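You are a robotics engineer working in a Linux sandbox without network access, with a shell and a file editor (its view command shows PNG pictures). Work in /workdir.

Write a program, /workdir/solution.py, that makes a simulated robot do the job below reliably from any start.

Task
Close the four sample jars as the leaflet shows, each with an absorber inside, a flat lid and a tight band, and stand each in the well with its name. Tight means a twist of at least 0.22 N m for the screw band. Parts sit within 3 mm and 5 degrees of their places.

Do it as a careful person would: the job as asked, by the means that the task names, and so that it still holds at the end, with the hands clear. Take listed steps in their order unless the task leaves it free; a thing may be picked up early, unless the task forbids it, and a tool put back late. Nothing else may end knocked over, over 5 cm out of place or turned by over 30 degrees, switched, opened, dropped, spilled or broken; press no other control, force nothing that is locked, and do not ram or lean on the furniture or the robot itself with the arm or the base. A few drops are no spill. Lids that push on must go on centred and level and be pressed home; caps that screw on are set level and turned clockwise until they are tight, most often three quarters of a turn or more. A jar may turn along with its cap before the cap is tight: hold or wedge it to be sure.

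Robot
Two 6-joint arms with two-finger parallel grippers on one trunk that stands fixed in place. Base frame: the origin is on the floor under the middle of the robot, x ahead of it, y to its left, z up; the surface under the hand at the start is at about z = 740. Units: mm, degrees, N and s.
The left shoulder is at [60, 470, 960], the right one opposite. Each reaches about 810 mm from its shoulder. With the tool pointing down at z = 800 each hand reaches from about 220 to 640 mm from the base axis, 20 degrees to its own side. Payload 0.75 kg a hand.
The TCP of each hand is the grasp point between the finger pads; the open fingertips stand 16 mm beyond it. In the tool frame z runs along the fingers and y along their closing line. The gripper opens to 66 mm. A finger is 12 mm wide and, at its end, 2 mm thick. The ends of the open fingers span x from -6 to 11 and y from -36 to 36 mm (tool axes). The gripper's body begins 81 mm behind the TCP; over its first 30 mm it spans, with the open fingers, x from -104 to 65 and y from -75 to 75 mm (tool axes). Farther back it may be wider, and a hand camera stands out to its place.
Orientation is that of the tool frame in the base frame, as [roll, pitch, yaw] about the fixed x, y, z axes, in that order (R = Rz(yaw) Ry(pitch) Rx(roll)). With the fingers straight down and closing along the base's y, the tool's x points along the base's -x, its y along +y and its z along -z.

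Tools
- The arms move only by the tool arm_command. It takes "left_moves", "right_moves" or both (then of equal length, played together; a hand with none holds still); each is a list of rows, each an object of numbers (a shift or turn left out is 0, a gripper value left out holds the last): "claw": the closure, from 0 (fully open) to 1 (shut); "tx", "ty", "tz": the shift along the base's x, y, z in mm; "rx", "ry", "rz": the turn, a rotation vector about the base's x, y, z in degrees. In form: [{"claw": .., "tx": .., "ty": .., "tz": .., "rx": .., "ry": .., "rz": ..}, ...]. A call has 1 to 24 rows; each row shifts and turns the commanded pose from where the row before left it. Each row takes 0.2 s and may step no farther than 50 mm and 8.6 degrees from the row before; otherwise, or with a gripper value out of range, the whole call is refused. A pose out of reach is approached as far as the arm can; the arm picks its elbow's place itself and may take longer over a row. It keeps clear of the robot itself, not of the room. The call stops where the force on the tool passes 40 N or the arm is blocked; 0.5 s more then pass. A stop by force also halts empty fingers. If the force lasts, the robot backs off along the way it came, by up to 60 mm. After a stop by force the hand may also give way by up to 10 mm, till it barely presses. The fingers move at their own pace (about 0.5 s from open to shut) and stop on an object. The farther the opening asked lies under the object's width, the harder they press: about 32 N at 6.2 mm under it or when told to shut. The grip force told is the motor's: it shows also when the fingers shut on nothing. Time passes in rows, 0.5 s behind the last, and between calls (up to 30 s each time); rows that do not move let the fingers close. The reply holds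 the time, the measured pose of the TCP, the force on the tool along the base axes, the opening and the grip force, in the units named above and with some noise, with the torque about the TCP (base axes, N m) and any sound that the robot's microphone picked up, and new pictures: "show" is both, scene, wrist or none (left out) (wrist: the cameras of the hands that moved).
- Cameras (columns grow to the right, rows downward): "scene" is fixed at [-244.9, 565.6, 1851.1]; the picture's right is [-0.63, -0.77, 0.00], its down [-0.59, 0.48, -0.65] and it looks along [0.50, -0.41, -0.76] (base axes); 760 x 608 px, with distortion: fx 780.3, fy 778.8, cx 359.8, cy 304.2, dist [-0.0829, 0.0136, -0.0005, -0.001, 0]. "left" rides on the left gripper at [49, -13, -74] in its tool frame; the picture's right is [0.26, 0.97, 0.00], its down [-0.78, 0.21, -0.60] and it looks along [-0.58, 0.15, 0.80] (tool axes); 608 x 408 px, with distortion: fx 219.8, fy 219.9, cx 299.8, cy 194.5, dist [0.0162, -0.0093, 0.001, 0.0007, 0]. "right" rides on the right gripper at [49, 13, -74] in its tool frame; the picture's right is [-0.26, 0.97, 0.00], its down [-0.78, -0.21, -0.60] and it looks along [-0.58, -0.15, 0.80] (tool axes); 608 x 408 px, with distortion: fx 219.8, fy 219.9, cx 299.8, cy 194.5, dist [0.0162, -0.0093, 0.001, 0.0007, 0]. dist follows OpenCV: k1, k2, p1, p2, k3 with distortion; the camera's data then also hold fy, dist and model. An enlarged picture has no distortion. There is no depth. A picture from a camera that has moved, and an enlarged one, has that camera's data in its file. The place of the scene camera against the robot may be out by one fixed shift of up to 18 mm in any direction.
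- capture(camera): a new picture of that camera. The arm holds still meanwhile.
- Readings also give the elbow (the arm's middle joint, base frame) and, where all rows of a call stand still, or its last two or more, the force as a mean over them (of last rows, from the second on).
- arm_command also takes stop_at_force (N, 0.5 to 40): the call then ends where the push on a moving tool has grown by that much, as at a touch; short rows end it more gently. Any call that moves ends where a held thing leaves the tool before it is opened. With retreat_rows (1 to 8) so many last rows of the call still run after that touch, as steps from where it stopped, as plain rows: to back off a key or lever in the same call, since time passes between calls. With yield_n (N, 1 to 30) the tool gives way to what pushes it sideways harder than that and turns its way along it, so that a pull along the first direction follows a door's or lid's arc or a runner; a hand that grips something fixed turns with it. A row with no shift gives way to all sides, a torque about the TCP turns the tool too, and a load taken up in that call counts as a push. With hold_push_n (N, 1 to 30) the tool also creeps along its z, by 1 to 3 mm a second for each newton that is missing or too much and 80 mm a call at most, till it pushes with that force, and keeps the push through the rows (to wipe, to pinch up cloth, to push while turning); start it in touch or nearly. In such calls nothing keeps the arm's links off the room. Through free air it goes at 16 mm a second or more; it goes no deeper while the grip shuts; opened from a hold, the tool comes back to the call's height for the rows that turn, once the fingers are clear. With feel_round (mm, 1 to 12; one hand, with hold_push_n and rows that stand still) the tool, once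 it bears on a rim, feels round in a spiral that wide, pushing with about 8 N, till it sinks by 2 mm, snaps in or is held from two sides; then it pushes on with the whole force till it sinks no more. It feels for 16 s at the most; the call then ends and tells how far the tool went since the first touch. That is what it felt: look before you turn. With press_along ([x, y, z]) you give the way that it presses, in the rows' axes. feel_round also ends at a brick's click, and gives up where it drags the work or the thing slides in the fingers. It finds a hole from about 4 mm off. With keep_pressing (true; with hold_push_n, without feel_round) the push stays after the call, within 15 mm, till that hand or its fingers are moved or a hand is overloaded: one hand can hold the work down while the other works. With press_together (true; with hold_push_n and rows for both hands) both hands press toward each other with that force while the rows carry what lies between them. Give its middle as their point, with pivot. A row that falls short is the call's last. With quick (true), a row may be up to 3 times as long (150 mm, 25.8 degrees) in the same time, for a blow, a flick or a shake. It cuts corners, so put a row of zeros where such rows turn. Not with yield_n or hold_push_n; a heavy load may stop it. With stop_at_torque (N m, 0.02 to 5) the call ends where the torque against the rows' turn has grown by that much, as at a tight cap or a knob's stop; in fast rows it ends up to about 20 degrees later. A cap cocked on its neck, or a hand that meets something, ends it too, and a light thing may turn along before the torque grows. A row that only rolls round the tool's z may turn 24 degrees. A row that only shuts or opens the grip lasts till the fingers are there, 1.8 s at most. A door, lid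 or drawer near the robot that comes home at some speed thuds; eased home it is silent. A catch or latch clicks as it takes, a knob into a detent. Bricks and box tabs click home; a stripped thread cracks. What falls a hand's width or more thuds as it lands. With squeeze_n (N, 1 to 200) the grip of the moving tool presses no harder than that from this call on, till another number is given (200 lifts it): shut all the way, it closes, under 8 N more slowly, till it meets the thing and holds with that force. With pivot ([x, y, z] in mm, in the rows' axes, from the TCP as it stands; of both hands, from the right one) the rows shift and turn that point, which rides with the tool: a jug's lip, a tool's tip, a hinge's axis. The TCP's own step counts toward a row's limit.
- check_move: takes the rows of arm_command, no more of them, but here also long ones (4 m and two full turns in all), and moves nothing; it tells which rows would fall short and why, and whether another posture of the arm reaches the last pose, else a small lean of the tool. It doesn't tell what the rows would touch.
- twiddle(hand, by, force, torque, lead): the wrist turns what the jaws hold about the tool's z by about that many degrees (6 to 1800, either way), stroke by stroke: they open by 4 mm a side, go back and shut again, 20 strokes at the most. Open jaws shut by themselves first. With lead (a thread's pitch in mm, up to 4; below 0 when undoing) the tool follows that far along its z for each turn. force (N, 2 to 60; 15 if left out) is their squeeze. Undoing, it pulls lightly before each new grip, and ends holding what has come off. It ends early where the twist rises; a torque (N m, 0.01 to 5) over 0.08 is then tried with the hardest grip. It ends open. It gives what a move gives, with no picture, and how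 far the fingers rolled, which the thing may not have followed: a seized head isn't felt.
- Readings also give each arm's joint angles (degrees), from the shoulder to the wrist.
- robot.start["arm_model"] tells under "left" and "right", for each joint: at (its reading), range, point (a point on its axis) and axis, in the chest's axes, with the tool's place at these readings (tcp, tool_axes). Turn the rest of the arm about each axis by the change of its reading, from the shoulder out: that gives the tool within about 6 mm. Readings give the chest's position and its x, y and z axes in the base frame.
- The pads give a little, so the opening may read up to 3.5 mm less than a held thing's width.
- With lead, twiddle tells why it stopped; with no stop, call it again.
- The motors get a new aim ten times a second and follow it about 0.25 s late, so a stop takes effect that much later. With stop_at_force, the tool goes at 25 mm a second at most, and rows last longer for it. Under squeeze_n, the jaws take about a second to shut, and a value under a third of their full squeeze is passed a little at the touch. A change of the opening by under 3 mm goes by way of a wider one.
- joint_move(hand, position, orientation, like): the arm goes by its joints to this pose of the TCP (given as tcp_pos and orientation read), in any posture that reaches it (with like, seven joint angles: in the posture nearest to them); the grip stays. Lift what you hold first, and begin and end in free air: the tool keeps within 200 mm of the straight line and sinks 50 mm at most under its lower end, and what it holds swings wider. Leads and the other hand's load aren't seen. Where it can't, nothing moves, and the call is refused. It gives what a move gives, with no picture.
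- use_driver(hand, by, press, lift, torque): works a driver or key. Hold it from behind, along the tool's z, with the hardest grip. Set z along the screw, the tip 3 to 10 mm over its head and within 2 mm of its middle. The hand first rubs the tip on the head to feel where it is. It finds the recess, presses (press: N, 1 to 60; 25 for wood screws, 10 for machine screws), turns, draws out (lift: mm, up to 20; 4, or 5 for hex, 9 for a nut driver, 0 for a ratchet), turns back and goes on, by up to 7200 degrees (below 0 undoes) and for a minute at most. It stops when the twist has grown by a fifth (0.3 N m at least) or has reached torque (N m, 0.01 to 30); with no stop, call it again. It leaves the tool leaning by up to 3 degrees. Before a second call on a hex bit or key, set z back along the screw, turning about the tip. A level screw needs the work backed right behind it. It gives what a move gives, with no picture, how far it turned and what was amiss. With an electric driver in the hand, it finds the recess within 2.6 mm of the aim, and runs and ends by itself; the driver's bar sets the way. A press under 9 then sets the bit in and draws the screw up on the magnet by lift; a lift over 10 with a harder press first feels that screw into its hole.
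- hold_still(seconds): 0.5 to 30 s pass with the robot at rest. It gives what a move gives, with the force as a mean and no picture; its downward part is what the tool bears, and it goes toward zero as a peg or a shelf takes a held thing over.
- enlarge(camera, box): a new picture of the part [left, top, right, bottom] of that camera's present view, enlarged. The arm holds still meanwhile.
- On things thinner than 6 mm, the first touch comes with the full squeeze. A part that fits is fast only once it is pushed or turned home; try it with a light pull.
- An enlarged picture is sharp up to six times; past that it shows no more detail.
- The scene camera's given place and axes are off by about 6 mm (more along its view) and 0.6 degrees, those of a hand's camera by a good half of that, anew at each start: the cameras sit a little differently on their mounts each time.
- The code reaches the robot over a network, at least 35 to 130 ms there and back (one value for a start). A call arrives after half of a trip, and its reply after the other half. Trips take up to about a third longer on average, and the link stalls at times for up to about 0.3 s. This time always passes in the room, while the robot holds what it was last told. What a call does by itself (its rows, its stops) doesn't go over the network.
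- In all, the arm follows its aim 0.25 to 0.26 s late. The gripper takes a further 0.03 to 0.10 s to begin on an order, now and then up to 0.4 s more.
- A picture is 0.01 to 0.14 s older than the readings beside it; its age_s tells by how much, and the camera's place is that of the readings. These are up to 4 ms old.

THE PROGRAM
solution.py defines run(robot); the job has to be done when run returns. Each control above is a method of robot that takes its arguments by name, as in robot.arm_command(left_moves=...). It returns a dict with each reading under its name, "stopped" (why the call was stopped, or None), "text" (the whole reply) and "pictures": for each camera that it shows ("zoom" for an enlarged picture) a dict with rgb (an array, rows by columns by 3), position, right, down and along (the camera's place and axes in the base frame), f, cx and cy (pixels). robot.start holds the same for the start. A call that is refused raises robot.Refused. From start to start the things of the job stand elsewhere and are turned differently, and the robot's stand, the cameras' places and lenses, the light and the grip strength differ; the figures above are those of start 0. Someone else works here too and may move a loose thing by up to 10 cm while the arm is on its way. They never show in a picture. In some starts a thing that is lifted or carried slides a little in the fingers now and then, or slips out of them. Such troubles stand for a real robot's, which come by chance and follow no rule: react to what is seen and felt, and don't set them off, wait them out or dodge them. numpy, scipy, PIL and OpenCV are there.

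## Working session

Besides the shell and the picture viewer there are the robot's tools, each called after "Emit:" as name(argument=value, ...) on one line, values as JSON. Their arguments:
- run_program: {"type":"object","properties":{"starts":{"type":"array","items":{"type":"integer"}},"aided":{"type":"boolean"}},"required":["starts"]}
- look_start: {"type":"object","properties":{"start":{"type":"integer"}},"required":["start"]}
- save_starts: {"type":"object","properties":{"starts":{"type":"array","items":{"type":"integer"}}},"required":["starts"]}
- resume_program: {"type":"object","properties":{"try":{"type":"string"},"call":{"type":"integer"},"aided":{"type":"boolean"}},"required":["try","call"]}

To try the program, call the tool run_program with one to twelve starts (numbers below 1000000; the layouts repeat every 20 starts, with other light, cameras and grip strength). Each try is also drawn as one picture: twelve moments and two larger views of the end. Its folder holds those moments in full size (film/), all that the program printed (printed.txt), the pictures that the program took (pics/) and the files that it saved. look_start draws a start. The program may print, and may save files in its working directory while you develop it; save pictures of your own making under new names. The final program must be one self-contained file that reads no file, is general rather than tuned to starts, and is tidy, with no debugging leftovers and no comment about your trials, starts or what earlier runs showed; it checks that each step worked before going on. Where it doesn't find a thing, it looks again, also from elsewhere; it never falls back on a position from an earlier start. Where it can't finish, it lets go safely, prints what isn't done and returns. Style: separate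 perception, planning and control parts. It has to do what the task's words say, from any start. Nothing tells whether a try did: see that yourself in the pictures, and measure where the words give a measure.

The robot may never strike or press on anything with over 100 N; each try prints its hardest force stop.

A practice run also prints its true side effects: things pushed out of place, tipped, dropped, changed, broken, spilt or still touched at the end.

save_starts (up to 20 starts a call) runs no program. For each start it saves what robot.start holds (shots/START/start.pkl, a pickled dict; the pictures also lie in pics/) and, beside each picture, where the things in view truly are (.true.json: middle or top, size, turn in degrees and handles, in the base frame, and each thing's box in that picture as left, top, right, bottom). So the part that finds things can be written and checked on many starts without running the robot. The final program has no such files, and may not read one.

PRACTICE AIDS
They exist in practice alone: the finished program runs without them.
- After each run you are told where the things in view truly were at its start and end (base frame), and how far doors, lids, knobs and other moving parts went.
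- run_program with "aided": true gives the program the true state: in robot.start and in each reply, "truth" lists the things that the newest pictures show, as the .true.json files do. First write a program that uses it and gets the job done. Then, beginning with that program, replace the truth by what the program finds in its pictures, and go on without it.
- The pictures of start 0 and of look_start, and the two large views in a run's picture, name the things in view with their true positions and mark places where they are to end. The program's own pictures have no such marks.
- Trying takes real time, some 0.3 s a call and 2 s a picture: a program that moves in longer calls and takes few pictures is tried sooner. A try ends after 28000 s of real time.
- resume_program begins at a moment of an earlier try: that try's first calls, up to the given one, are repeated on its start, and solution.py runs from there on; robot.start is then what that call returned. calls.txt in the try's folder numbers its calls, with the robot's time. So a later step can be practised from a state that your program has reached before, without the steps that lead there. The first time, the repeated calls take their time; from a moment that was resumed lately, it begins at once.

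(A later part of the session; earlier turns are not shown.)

View /workdir/tmp/a.png

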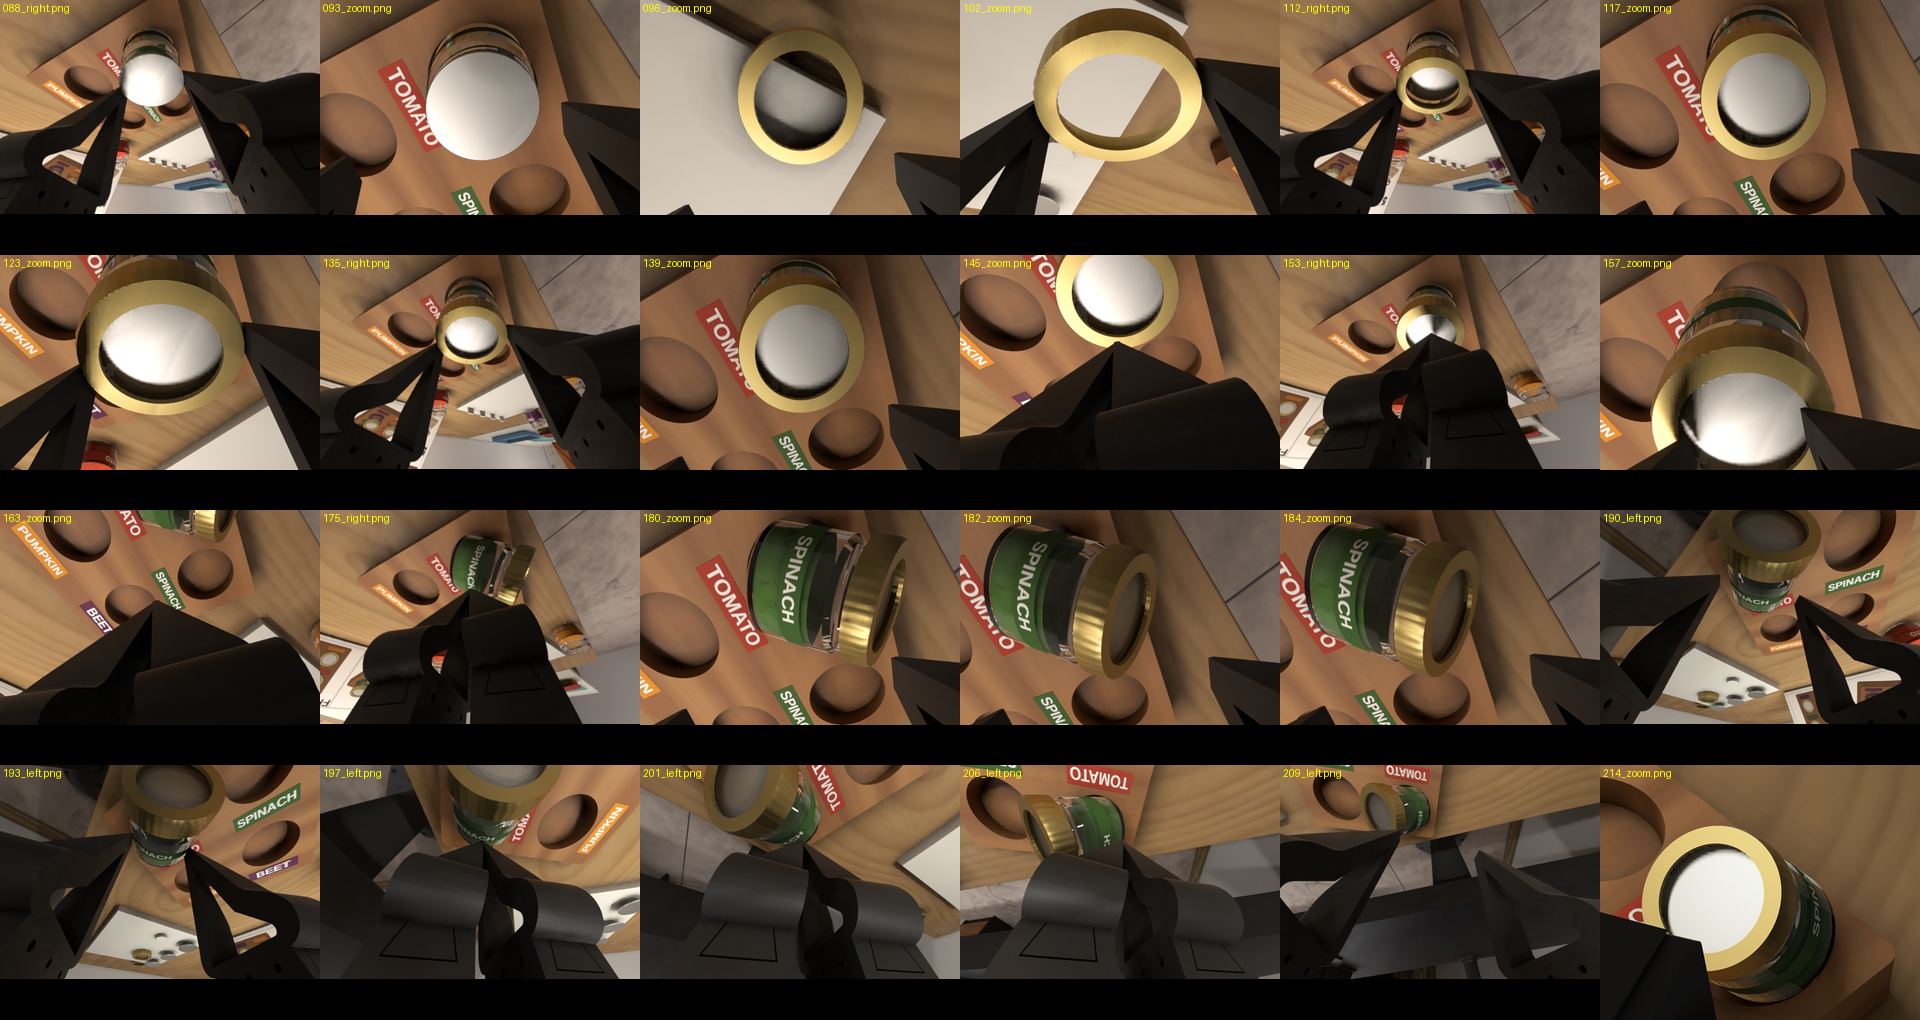

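```bash
cd /workdir; ls; ls runs | tail -5; wc -l src/* exp/common.py exp/e15.py; cat src/a_geometry.py
```

```text
exp
mk.sh
pics
runs
shots
solution.py
src
start0
tmp
017_start1
017_start5
018_start5
019_start5
020_start1
  158 src/a_geometry.py
  248 src/b_perception.py
   71 src/c_calibration.py
   53 src/d_planning.py
  135 src/e_control.py
   68 exp/common.py
   45 exp/e15.py
  778 total
"""Close four sample jars as the leaflet shows and leave each in the well with its name.

Parts of the program:
  geometry     poses and the arm's kinematic chain
  perception   finds things in pictures and fits their outlines
  calibration  learns each arm's joint offsets and camera mount from views of the holder
  planning     chooses grasps, viewpoints and a place for the holder
  control      moves an arm against its joint friction
  job          the leaflet's steps, each with its check

Units: mm, degrees, N. Poses are 4 x 4 matrices.
"""
import cv2
import numpy as np
from scipy.optimize import least_squares

# ======================================================================== geometry

UP = np.array([0.0, 0.0, 1.0])
HANDS = ("left", "right")


def norm(v):
    return float(np.linalg.norm(v))


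def unit(v):
    return np.asarray(v, float) / max(norm(v), 1e-12)


def rot(vector):
    """Rotation matrix of a rotation vector."""
    return cv2.Rodrigues(np.radians(np.asarray(vector, float)))[0]


def rotvec(R):
    """Rotation vector of a rotation matrix (under a half turn)."""
    v = 0.5 * np.array([R[2, 1] - R[1, 2], R[0, 2] - R[2, 0], R[1, 0] - R[0, 1]])
    return unit(v) * np.degrees(np.arctan2(norm(v), 0.5 * (np.trace(R) - 1)))


def rot_z(angle):
    return rot([0, 0, angle])


def rot_between(a, b):
    """The smallest rotation that takes direction a to direction b."""
    return rot(unit(np.cross(a, b)) * angle_between(a, b))


def angle_between(a, b):
    return float(np.degrees(np.arctan2(norm(np.cross(a, b)), np.dot(a, b))))


def angle_about(axis, a, b):
    """The turn about axis that takes a to b."""
    a, b = a - axis * (a @ axis), b - axis * (b @ axis)
    return float(np.degrees(np.arctan2(np.cross(a, b) @ axis, a @ b)))


def azimuth(v):
    return float(np.degrees(np.arctan2(v[1], v[0])))


def wrap(angle):
    return (angle + 180.0) % 360.0 - 180.0


def orthonormal(M):
    u, _, vt = np.linalg.svd(np.asarray(M, float))
    return u @ vt


def pose(position=(0, 0, 0), R=np.eye(3)):
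    T = np.eye(4)
    T[:3, :3], T[:3, 3] = R, position
    return T


def inv(T):
    return pose(-T[:3, :3].T @ T[:3, 3], T[:3, :3].T)


def apply(T, points):
    return np.asarray(points, float) @ T[:3, :3].T + T[:3, 3]


def shifted(T, shift):
    return pose(T[:3, 3] + shift, T[:3, :3])


def from_rpy(angles):
    return rot_z(angles[2]) @ rot([0, angles[1], 0]) @ rot([angles[0], 0, 0])


def to_rpy(R):
    return np.degrees([np.arctan2(R[2, 1], R[2, 2]), -np.arcsin(R[2, 0]), np.arctan2(R[1, 0], R[0, 0])])


def tool_axes(heading, lean=0.0):
    """Fingers down, then leant so that they point toward heading; the closing line stays level."""
    return rot_z(heading) @ rot([0, -lean, 0]) @ np.diag([-1.0, 1.0, -1.0])


class Chain:
    """The six turning joints of one arm, as the robot describes them."""

    JOINTS = [0, 1, 3, 4, 5, 6]

    def __init__(self, start, hand):
        model = start["arm_model"][hand]
        chest = pose(start["chest position"], orthonormal(np.transpose(start["chest axes"])))
        self.home = np.array(model["at"])[self.JOINTS]
        self.limits = np.array(model["range"])[self.JOINTS]
        self.points = apply(chest, model["point"])[self.JOINTS]
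        self.axes = np.array([unit(chest[:3, :3] @ a) for a in np.array(model["axis"])[self.JOINTS]])
        self.tool = chest @ pose(model["tcp"], orthonormal(np.transpose(model["tool_axes"])))
        self.shoulder, self.elbow, self.wrist = self.points[[1, 2, 4]]
        self.wrist_in_tool = apply(inv(self.tool), self.wrist)
        self.upper, self.fore = norm(self.elbow - self.shoulder), norm(self.wrist - self.elbow)

    def link(self, joint, turn):
        R = rot(self.axes[joint] * turn)
        return pose(self.points[joint] - R @ self.points[joint], R)

    def forward(self, q):
        T = np.eye(4)
        for joint, turn in enumerate(q - self.home):
            T = T @ self.link(joint, turn)
        return T @ self.tool

    def span(self, T):
        """Distance from the shoulder to the wrist for the tool pose T."""
        return norm(apply(T, self.wrist_in_tool) - self.shoulder)

    def inverse(self, T):
        """Joint angles for T with the elbow up and the wrist bent down."""
        return self.solve(T @ inv(self.forward(self.solve(T))) @ T)

    def solve(self, T):
        """The same in closed form, for axes that meet exactly."""
        axes, d = self.axes, np.zeros(6)
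        wrist = apply(T, self.wrist_in_tool) - self.shoulder
        d[0] = angle_about(axes[0], self.wrist - self.shoulder, wrist)
        bend = (wrist @ wrist - self.upper ** 2 - self.fore ** 2) / (2 * self.upper * self.fore)
        d[2] = np.degrees(np.arccos(np.clip(bend, -1, 1)))
        d[2] -= angle_about(axes[2], self.elbow - self.shoulder, self.wrist - self.elbow)
        d[1] = angle_about(axes[1], apply(self.link(2, d[2]), self.wrist) - self.shoulder,
                           rot(-axes[0] * d[0]) @ wrist)
        arm = rot(axes[0] * d[0]) @ rot(axes[1] * d[1]) @ rot(axes[2] * d[2])
        rest = arm.T @ T[:3, :3] @ self.tool[:3, :3].T
        along = self.tool[:3, 2]
        forearm = unit(self.wrist - self.elbow)
        d[4] = angle_between(forearm, rest @ along) - angle_about(axes[4], forearm, along)
        d[3] = angle_about(axes[3], rot(axes[4] * d[4]) @ along, rest @ along)
        spin = (rot(axes[3] * d[3]) @ rot(axes[4] * d[4])).T @ rest
        d[5] = angle_about(axes[5], axes[4], spin @ axes[4])
        return wrap(self.home + d)
```

```bash
cd /workdir; cat src/b_perception.py
```

```text
# ====================================================================== perception

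TABLE_Z = 740.0
HOLDER_SIZE = (180.0, 190.0, 26.0)
WELL_RADIUS = 28.85
WELLS = {"tomato": (-46.0, 52.0), "spinach": (46.0, 52.0), "pumpkin": (-46.0, -36.0), "beet": (46.0, -36.0)}
LABEL_SIZE, LABEL_BELOW = (56.0, 16.0), 41.5
# The step in log red, green and blue from the holder's wood to each label.
LABEL_STEP = {"tomato": (0.15, -0.65, -0.35), "spinach": (-0.8, -0.1, -0.25),
              "pumpkin": (0.25, 0.15, -0.4), "beet": (-0.55, -0.8, 0.1)}
TIP_Z = 16.0
LIGHTER, DARKER, ANY = unit([1, 1, 1]), -unit([1, 1, 1]), np.zeros(3)


class View:
    """A picture and its camera. Points to project are given in the base frame."""

    def __init__(self, picture, camera=None):
        self.rgb = np.asarray(picture["rgb"])
        self.size = np.array(self.rgb.shape[1::-1])
        self.focal = np.array([picture["f"], picture.get("fy", picture["f"])])
        self.centre = np.array([picture["cx"], picture["cy"]])
        self.dist = np.array(picture.get("dist", np.zeros(5)), float)
        self.camera = stated_camera(picture) if camera is None else camera
        self.log = np.log(cv2.GaussianBlur(self.rgb.astype(np.float32), (0, 0), 0.7) + 10)
        self.free = np.ones(self.rgb.shape[:2], np.uint8)

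    def local(self, points):
        return apply(inv(self.camera), points)

    def project(self, points):
        p = self.local(points)
        depth = np.maximum(p[..., 2], 1e-3)
        x, y = p[..., 0] / depth, p[..., 1] / depth
        if self.dist.any():
            k1, k2, p1, p2, k3 = self.dist
            r2 = np.minimum(x * x + y * y, 3.2)
            gain = 1 + r2 * (k1 + r2 * (k2 + r2 * k3))
            x, y = (x * gain + 2 * p1 * x * y + p2 * (r2 + 2 * x * x),
                    y * gain + 2 * p2 * x * y + p1 * (r2 + 2 * y * y))
        return np.clip(np.stack([x, y], -1) * self.focal + self.centre, -1e4, 1e4)

    def scale(self, point):
        """Pixels per mm at a point."""
        return self.focal[0] / max(self.local(point)[2], 10.0)

    def sample(self, image, pixels):
        pixels = pixels.astype(np.float32)
        return cv2.remap(image, pixels[..., 0], pixels[..., 1], cv2.INTER_LINEAR, borderMode=cv2.BORDER_REPLICATE)

    def shows(self, pixels):
        """Which pixels lie in the picture and clear of the fingers."""
        inside = ((pixels > 2) & (pixels < self.size - 3)).all(-1)
        at = np.clip(np.rint(pixels).astype(int), 0, self.size - 1)
        return inside & (self.free[at[..., 1], at[..., 0]] > 0)

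    def hide(self, points, margin=0.0):
        """Mark the convex hull of these points, and margin mm around it, as hidden."""
        hull = cv2.convexHull(np.rint(self.project(points)).astype(np.int32))
        cv2.fillConvexPoly(self.free, hull, 0)
        if margin:
            cv2.polylines(self.free, [hull], True, 0, int(2 * margin * self.scale(np.mean(points, 0))) + 1)

    def ground(self, centre, half, cell):
        """The level plane through centre as a map: its points, their log colours, and which are seen."""
        steps = np.arange(-int(half / cell), int(half / cell) + 1) * cell
        points = np.stack(np.broadcast_arrays(centre[0] + steps[None], centre[1] + steps[:, None], centre[2]), -1)
        pixels = self.project(points)
        blur = np.clip(0.4 * cell * self.focal[0] / norm(centre - self.camera[:3, 3]), 0.3, 4.0)
        colours = self.sample(cv2.GaussianBlur(self.log, (0, 0), blur), pixels)
        return points, colours, self.shows(pixels) & (self.local(points)[..., 2] > 10)


def stated_camera(picture):
    return pose(picture["position"], orthonormal(np.transpose([picture[k] for k in ("right", "down", "along")])))


def chroma(colours):
    """Red against green and green against blue, from log colours."""
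    return np.stack([colours[..., 0] - colours[..., 1], colours[..., 1] - colours[..., 2]], -1)


# An outline is an array with a row for each of its points: the point, the direction of the
# edge there, the direction out of the shape, and the colour step expected on the way out.

def line_outline(a, b, out, step, gap=3.0):
    a, b = np.asarray(a, float), np.asarray(b, float)
    return np.array([np.r_[a + f * (b - a), unit(b - a), out, step]
                     for f in np.linspace(0, 1, max(2, int(norm(b - a) / gap)))])


def circle_outline(centre, radius, step, count=60):
    angles = np.arange(count) * 2 * np.pi / count
    out = np.c_[np.cos(angles), np.sin(angles), 0 * angles]
    return np.c_[np.asarray(centre) + radius * out, np.cross(UP, out), out, np.tile(step, (count, 1))]


def box_outline(centre, size, step, gap=3.0, corner=1.5):
    sides = []
    for out in np.array([[1.0, 0, 0], [-1, 0, 0], [0, 1, 0], [0, -1, 0]]):
        along = np.cross(UP, out)
        middle = np.asarray(centre) + out * (np.abs(out[:2]) @ size[:2]) / 2
        half = along * (np.abs(along[:2]) @ size[:2] / 2 - corner)
        sides.append(line_outline(middle - half, middle + half, out, step, gap))
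    return np.vstack(sides)


def holder_outline():
    parts = [box_outline((0, 0, 0), HOLDER_SIZE, ANY, gap=5.0, corner=10.0)]
    for name, (x, y) in WELLS.items():
        parts.append(circle_outline((x, y, 0), WELL_RADIUS, LIGHTER))
        parts.append(box_outline((x, y - LABEL_BELOW, 0), LABEL_SIZE, -unit(LABEL_STEP[name])))
    return np.vstack(parts)


def finger_outline(width):
    """The edges of both fingertips that the hand's camera sees against the room, in the tool frame."""
    parts = []
    for side in (-1, 1):
        def at(x, y, z):
            return np.array([x, side * (width / 2 + y), z])
        parts += [line_outline(at(0.0, 0, TIP_Z), at(7.7, 0, TIP_Z), UP, LIGHTER, 0.5),
                  line_outline(at(-2.4, 0.4, 14.5), at(-9.2, 2.2, -5), (-1, 0, 0), LIGHTER, 1.0),
                  line_outline(at(8.7, 2.7, 14.5), at(12.7, 10.8, -5), (1, side, 0), LIGHTER, 1.0)]
    return np.vstack(parts)


def finger_hulls(width):
    """Corner points round each finger, in the tool frame."""
    corners = np.array([[-2, 0, 16.5], [9.5, 0, 16.5], [8.5, 2.1, 16.5], [-20, 0, -40], [22, 0, -40],
                        [21, 26, -40], [-20, 26, -40]])
    return [(corners + [0, width / 2, 0]) * [1, side, 1] for side in (-1, 1)]


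HOLDER_OUTLINE = holder_outline()


class Fit:
    """An outline laid on a picture: its pose, and how well the picture bears it out."""

    def __init__(self, T, information, seen, good):
        self.pose, self.information, self.seen, self.good = T, information, seen, good
        self.position, self.axis = T[:3, 3], T[:3, 2]
        self.count = int(good.sum())
        self.support = good.sum() / max(seen.sum(), 1)


def find_edges(view, outline, T, reach):
    """Look across the outline, reach pixels each way, for the edge that each point belongs to."""
    points = apply(T, outline[:, :3])
    pixels = view.project(points)
    along = view.project(points + 0.1 * outline[:, 3:6] @ T[:3, :3].T) - pixels
    along /= np.linalg.norm(along, axis=1, keepdims=True) + 1e-9
    across = along[:, ::-1] * [1, -1]
    outward = view.project(points + 0.1 * outline[:, 6:9] @ T[:3, :3].T) - pixels
    across *= np.where((outward * across).sum(1, keepdims=True) < 0, -1, 1)
    pitch = max(0.7, reach / 14)
    offsets = np.arange(-int(reach / pitch) - 3, int(reach / pitch) + 4) * pitch
    line = pixels[:, None] + offsets[None, :, None] * across[:, None]
    profile = sum(view.sample(view.log, line + side * along[:, None]) for side in (-1.5, 0, 1.5)) / 3
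    change, expected = profile[:, 2:] - profile[:, :-2], outline[:, None, 9:]
    score = np.where(expected.any(2), (change * expected).sum(2), np.linalg.norm(change, axis=2))
    before, here, after, offsets = score[:, :-2], score[:, 1:-1], score[:, 2:], offsets[2:-2]
    peaks = np.where((here >= before) & (here >= after) & view.shows(line[:, 2:-2]), here, 0)
    best = np.arange(len(points)), np.argmax(np.minimum(peaks, 0.3 + 0.2 * peaks)
                                             * np.exp(-0.7 * (offsets / reach) ** 2), 1)
    bend = np.minimum(before[best] - 2 * here[best] + after[best], -1e-6)
    offset = offsets[best[1]] + pitch * np.clip(0.5 * (before[best] - after[best]) / bend, -0.5, 0.5)
    seen = view.shows(pixels) & (view.local(points)[:, 2] > 10)
    return pixels + offset[:, None] * across, across, np.clip((peaks[best] - 0.03) / 0.1, 0, 1) * seen, seen


def fit_outline(view, outline, guess, reach, spread, prior=None):
    """Move an outline from guess onto the picture's edges, searching reach mm at first.

    spread: how far the pose may be expected from prior (the guess if left out), as shifts
    along and turns about the base's axes.
    """
    T, prior = guess.copy(), guess if prior is None else prior
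    stiffness = np.diag(0.5 / np.asarray(spread, float) ** 2)
    reach = max(reach * view.scale(T[:3, 3]), 2.0)
    for reach in np.geomspace(reach, 2.0, max(2, int(np.log(reach / 2) / 0.4) + 2)):
        hits, across, strength, seen = find_edges(view, outline, T, reach)
        for round_ in range(5):
            points = apply(T, outline[:, :3])
            error = ((hits - view.project(points)) * across).sum(1)
            local = view.local(points)
            depth = np.maximum(local[:, 2:], 10.0)
            slope = across * view.focal / depth
            slope = np.c_[slope, -(slope * local[:, :2]).sum(1, keepdims=True) / depth] @ view.camera[:3, :3].T
            J = np.c_[slope, np.radians(np.cross(points - T[:3, 3], slope))]
            weight = strength / (1 + (error / max(0.5 * reach * 0.72 ** round_, 0.7)) ** 2) ** 2
            weight = weight * 0.25 / max(1.0, reach / 4) ** 2
            information = J.T @ (J * weight[:, None])
            back = np.r_[prior[:3, 3] - T[:3, 3], rotvec(prior[:3, :3] @ T[:3, :3].T)]
            change = np.linalg.solve(information + stiffness, J.T @ (weight * error) + stiffness @ back)
            T = pose(T[:3, 3] + change[:3], rot(change[3:]) @ T[:3, :3])
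    return Fit(T, information, seen, (np.abs(error) < 1.2) & (strength > 0.3))


def label_template(yaw, cell):
    """What the four labels add to the colour of the wood round them, for a holder turned by yaw."""
    steps = np.arange(-int(110 / cell), int(110 / cell) + 1) * cell
    x, y = np.moveaxis(np.stack(np.meshgrid(steps, steps), -1) @ rot_z(yaw)[:2, :2], -1, 0)
    template = np.zeros(x.shape + (2,), np.float32)
    for name, (wx, wy) in WELLS.items():
        dx, dy = np.abs(x - wx) - LABEL_SIZE[0] / 2, np.abs(y - wy + LABEL_BELOW) - LABEL_SIZE[1] / 2
        label = (dx < 0) & (dy < 0)
        around = (dx < 8) & (dy < 10) & ~label
        colour = unit(chroma(np.array(LABEL_STEP[name])))
        template[label] += colour / label.sum()
        template[around] -= colour / around.sum()
    return template


def find_holder(view, near, radius, yaws=range(0, 360, 6), tilt=0.5):
    """The holder's top (a Fit) within radius of near, or None. tilt: the camera's likely error."""
    cell = 2.5
    points, colours, seen = view.ground(np.r_[near[:2], TABLE_Z + HOLDER_SIZE[2]], radius + 112, cell)
    seen &= colours.max(2) > np.log(50)
    if seen.sum() < 500:
        return None
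    tint = chroma(colours)
    tint = np.where(seen[..., None], np.clip(tint - np.median(tint[seen], 0), -0.7, 0.7), 0).astype(np.float32)
    guesses = []
    for yaw in yaws:
        template = label_template(yaw, cell)
        _, score, _, (j, i) = cv2.minMaxLoc(cv2.matchTemplate(tint, template, cv2.TM_CCORR))
        guesses.append((score, pose(points[i + len(template) // 2, j + len(template) // 2], rot_z(yaw))))
    spread = [30, 30, 4 * tilt, tilt, tilt, 10]
    best = None
    for _, guess in sorted(guesses, key=lambda g: -g[0])[:5]:
        for reach in (5.0, 10.0):
            fit = fit_outline(view, HOLDER_OUTLINE, guess, reach, spread)
            fit = fit_outline(view, HOLDER_OUTLINE, fit.pose, 4.0, spread, guess)
            if best is None or fit.count > best.count:
                best = fit
        if best.support > 0.7 and best.count > 250:
            break
    return best if best.support > 0.5 and best.count > 150 else None


def find_fingertips(view, tool, width):
    """The point midway between the fingertips in the base frame, or None."""
    fit = fit_outline(view, finger_outline(width), tool, 12.0, [6, 6, 6, 0.01, 0.01, 0.01])
    return apply(fit.pose, [0, 0, TIP_Z]) if fit.count > 0.6 * len(fit.good) else None
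```

```bash
cd /workdir; cat src/c_calibration.py src/d_planning.py src/e_control.py
```

```text
# ===================================================================== calibration


class Body:
    """An arm as it truly is: its chain, the offsets of its joint readings, and its camera's mount."""

    SPREAD = np.r_[1.5, 1.0, 1.0, 4.0, 1.5, 4.0, [4.0] * 3, [0.3] * 3]

    def __init__(self, start, hand):
        self.chain = Chain(start, hand)
        self.lens = View(start["pictures"][hand], np.eye(4))
        tool = pose(start[hand + "_tcp_pos"], from_rpy(start[hand + "_orientation"]))
        self.stated_mount = inv(tool) @ stated_camera(start["pictures"][hand])
        self.set(np.zeros(12))

    def set(self, errors):
        self.errors, self.offsets = errors, errors[:6]
        self.mount = pose(self.stated_mount[:3, 3] + errors[6:9], rot(errors[9:]) @ self.stated_mount[:3, :3])

    def tool(self, q):
        return self.chain.forward(q + self.offsets)

    def camera(self, q):
        return self.tool(q) @ self.mount

    def joints(self, T):
        return self.chain.inverse(T) - self.offsets


class Calibration:
    """Fits both bodies, and the holder's place, to sightings of the holder and of the fingertips."""

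    def __init__(self, bodies):
        self.bodies = bodies
        self.sightings, self.fingertips, self.places = [], [], []

    def holder(self, place=-1):
        x, y, yaw = self.places[place]
        return pose((x, y, TABLE_Z + HOLDER_SIZE[2]), rot_z(yaw))

    def add_fingertips(self, hand, view, tips):
        self.fingertips.append((hand, view.local(tips)))

    def add_holder(self, hand, q, view, fit, moved):
        """moved: the holder does not stand where it stood at the sighting before."""
        if moved or not self.places:
            self.places.append(np.r_[fit.position[:2], azimuth(fit.pose[:3, 0])])
        floor = np.diag([0.3] * 3 + [0.08] * 3) ** 2
        whiten = np.linalg.cholesky(np.linalg.inv(np.linalg.inv(fit.information + 1e-4 * np.eye(6)) + floor)).T
        self.sightings.append((hand, q, inv(view.camera) @ fit.pose, whiten, len(self.places) - 1))

    def residuals(self, x):
        for k, hand in enumerate(HANDS):
            self.bodies[hand].set(x[12 * k:12 * k + 12])
        self.places = list(x[24:].reshape(-1, 3))
        parts = [x[:24] / np.tile(Body.SPREAD, 2)]
        for hand, tips in self.fingertips:
            parts.append((apply(self.bodies[hand].mount, tips) - [0, 0, TIP_Z]) / [0.25, 0.2, 0.4])
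        for hand, q, relative, whiten, place in self.sightings:
            seen, holder = self.bodies[hand].camera(q) @ relative, self.holder(place)
            parts.append(whiten @ np.r_[seen[:3, 3] - holder[:3, 3], rotvec(seen[:3, :3] @ holder[:3, :3].T)])
        return np.concatenate(parts)

    def solve(self):
        """Fit all; gives each holder sighting's misfit in units of its expected error."""
        x = np.concatenate([self.bodies[hand].errors for hand in HANDS] + self.places)
        x = least_squares(self.residuals, x, loss="soft_l1", f_scale=2.0, x_scale="jac", max_nfev=25).x
        misfit = self.residuals(x)[24 + 3 * len(self.fingertips):]
        return np.sqrt((misfit.reshape(-1, 6) ** 2).mean(1))


# ======================================================================== planning

GAZE = (300.0, 100.0)  # the middle of what a hand's camera sees clear of the fingers
BODY_CORNERS = np.array([[x, y, z] for x in (-104, 65) for y in (-75, 75) for z in (-81, -130)], float)


def strain(body, T):
    """How awkward the arm's posture is at T; infinite where it should not go."""
    q = body.joints(T)
    room = np.minimum(q - body.chain.limits[:, 0], body.chain.limits[:, 1] - q)
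    if q[2] < 30 or q[4] < 14 or room.min() < 6 or abs(q[3]) > 100 or norm(body.tool(q)[:3, 3] - T[:3, 3]) > 1:
        return np.inf
    return (max(0, 55 - q[2]) / 15) ** 2 + (max(0, 40 - q[4]) / 20) ** 2 + (q[3] / 90) ** 2 + (q[5] / 150) ** 2


def bearing(body, point):
    return azimuth(point - body.chain.shoulder)


def gazing(body, target, R, distance, pixel=GAZE):
    """The tool pose with axes R whose camera sees target at that pixel and distance."""
    ray = unit(np.r_[(pixel - body.lens.centre) / body.lens.focal, 1])
    return pose(target - R @ apply(body.mount, ray * distance), R)


def lowest(T):
    return min(apply(T, BODY_CORNERS)[:, 2].min(), apply(T, [0, 0, TIP_Z])[2] - 15)


def calibration_views(body, holder, count):
    """Views of the holder with the joints set as differently as may be."""
    found = []
    for distance in (230, 300):
        for turn in (-70, -35, 0, 35, 70):
            for lean in (-10, 10, 30, 50):
                for side in (-25, 0, 25):
                    heading = bearing(body, holder)
                    R = rot_z(heading) @ rot([side, 0, 0]) @ tool_axes(0, lean) @ rot_z(turn)
                    T = gazing(body, holder, R, distance)
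                    if lowest(T) > SAFE_Z and apply(T, BODY_CORNERS)[:, 0].max() < 640 and strain(body, T) < 2.5:
                        found.append((body.joints(T) * [2, 1, 1, 0.7, 1, 0.5], T))
    chosen = [min(found, key=lambda f: strain(body, f[1]))]
    while len(chosen) < count:
        chosen.append(max(found, key=lambda f: min(norm(f[0] - c[0]) for c in chosen)))
    route = [chosen.pop(0)]
    while chosen:
        route.append(chosen.pop(int(np.argmin([norm(c[0] - route[-1][0]) for c in chosen]))))
    return [T for _, T in route]


SAFE_Z = 860.0


# ========================================================================= control

OPEN = 66.0
# How far the aim must lead each joint to turn it down (row 0) or up (row 1) against friction and
# sag, with the wrist 500 mm out, and what each further mm adds.
LEAD = np.array([[-0.13, -2.62, -0.8, -0.15, -0.08, -0.2], [0.13, -0.2, -0.28, 0.15, 0.28, 0.27]])
LEAD_GROWTH = np.array([[0, -0.0043, -0.0004, 0, 0, 0], [0, -0.0013, -0.002, 0, 0, 0]])


class Arm:
    """One arm. Poses given to it and told by it are true poses in the base frame."""

    def __init__(self, robot, hand, body):
        self.robot, self.hand, self.body, self.chain = robot, hand, body, body.chain
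        self.bias, self.way = np.zeros(6), np.zeros(6, int)
        self.read(robot.start)
        self.aim, self.aim_known = self.read_pose, False

    def read(self, reply):
        self.read_pose = pose(reply[self.hand + "_tcp_pos"], from_rpy(reply[self.hand + "_orientation"]))
        self.q = self.chain.inverse(self.read_pose)
        self.width = reply[self.hand + "_width"]
        self.force = np.array(reply[self.hand + "_ft_force"])
        self.torque = np.array(reply[self.hand + "_ft_torque"])
        self.reply = reply

    @property
    def pose(self):
        return self.body.tool(self.q)

    def leads(self, q):
        wrist = apply(self.chain.forward(q), self.chain.wrist_in_tool) - self.chain.shoulder
        return LEAD + LEAD_GROWTH * (norm(wrist[:2]) - 500) + self.bias

    def reset_aim(self):
        """Set the robot's commanded pose outright, which rows alone only shift. In free air only."""
        self.aim = self.chain.forward(self.q + self.leads(self.q).mean(0))
        self.read(self.robot.joint_move(hand=self.hand, position=self.aim[:3, 3].tolist(),
                                        orientation=to_rpy(self.aim[:3, :3]).tolist(),
                                        like=np.insert(self.q, 2, 0).tolist()))
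        self.aim_known = True

    def send(self, aims, width=None, rest=0, **options):
        """Play a list of aims (poses as read), then rest rows. False if the robot stopped early."""
        rows, last = [], self.aim
        for aim in aims:
            shift, turn = aim[:3, 3] - last[:3, 3], rotvec(aim[:3, :3] @ last[:3, :3].T)
            parts = int(max(norm(shift) / 48, norm(turn) / 8.4)) + 1
            step = np.r_[shift, turn] / parts
            rows += [dict(zip(("tx", "ty", "tz", "rx", "ry", "rz"), step.tolist())) for _ in range(parts)]
            last = aim
        rows += [{"tz": 0.0} for _ in range(rest)]
        if width is not None:
            rows[0]["claw"] = float(np.clip(1 - width / OPEN, 0, 1))
        for first in range(0, len(rows), 24):
            self.read(self.robot.arm_command(**{self.hand + "_moves": rows[first:first + 24]}, **options))
            if self.reply["stopped"]:
                self.aim, self.aim_known = self.read_pose, False
                return False
        self.aim = last
        return True

    def follow(self, path, learn=True, **options):
        """Take the joints along path, the aim leading each by its friction."""
        path = np.vstack([self.q, path])
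        aims, stands = [], self.q.copy()
        for k in range(1, len(path)):
            ahead = path[min(k + 1, len(path) - 1)] - stands
            moves = np.abs(ahead) > 0.04
            self.way = np.where(moves, np.sign(ahead), self.way).astype(int)
            stands = np.where(moves, path[k], stands)
            down, up = self.leads(path[k])
            aims.append(self.chain.forward(path[k] + (up + down) / 2 + self.way * (up - down) / 2))
        done = self.send(aims, rest=1, **options)
        if done and learn:
            self.bias += 0.25 * np.clip(path[-1] - self.q, -0.5, 0.5)
        return done

    @staticmethod
    def eased(rows):
        """Fractions of the way for each row, slow at both ends."""
        speeds = np.minimum(1.0, np.minimum(np.arange(1, rows + 3), np.arange(rows + 2, 0, -1)) / 3.0)
        return np.cumsum(speeds) / speeds.sum()

    def move(self, target, step=35.0, **options):
        """Go to target through free air by the joints, about step mm a row."""
        if not self.aim_known:
            self.reset_aim()
        goal = self.body.joints(target)
        rows = max(norm(target[:3, 3] - self.pose[:3, 3]) / step, np.abs(goal - self.q).max() / 7.0)
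        return self.follow([self.q + f * (goal - self.q) for f in self.eased(int(rows) + 1)], **options)

    def slide(self, target, step=8.0, **options):
        """Go to target in a straight line, about step mm a row."""
        now = self.pose
        shift, turn = target[:3, 3] - now[:3, 3], rotvec(target[:3, :3] @ now[:3, :3].T)
        fractions = self.eased(int(max(norm(shift) / step, norm(turn) / 5.0)) + 1)
        return self.follow([self.body.joints(pose(now[:3, 3] + f * shift, rot(f * turn) @ now[:3, :3]))
                            for f in fractions], **options)

    def creep(self, change, **options):
        """Add change to the joints' aims in rows so short that the arm does not shake."""
        down, up = self.leads(self.q)
        way = np.where(change != 0, np.sign(change), self.way).astype(int)
        start = self.chain.inverse(self.aim)
        change = change + 0.4 * (way - self.way) * (up - down)
        rows = int(norm(self.chain.forward(start + change)[:3, 3] - self.aim[:3, 3]) / 0.5) + 1
        self.way = way
        return self.send([self.chain.forward(start + change * k / rows) for k in range(1, rows + 1)], **options)

    def slopes(self, point):
        """How far a point of the tool moves for a degree of each joint."""
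        return np.transpose([apply(self.body.tool(self.q + turn), point) for turn in np.eye(6) * 0.01]
                            - apply(self.pose, point)) / 0.01

    def trim(self, point, goal, within=0.5, tries=6, joints=(0, 4)):
        """Bring a point of the tool over goal, with the first joint and the wrist."""
        if self.way[1]:
            self.send([self.chain.forward(self.chain.inverse(self.aim) - [0, 0.8 * self.way[1], 0, 0, 0, 0])])
            self.way[1] = 0
        for _ in range(tries):
            error = (goal - apply(self.pose, point))[:2]
            if norm(error) < within:
                break
            slopes, change = self.slopes(point)[:2, joints], np.zeros(6)
            turns = np.linalg.solve(slopes, error)
            change[list(joints)] = 0.8 * turns * (np.abs(turns) * np.linalg.norm(slopes, axis=0) > 0.6 * within)
            self.creep(change)
        return norm((goal - apply(self.pose, point))[:2])

    def grip(self, width, **options):
        self.send([], width=width, rest=1, **options)
        return self.width
```

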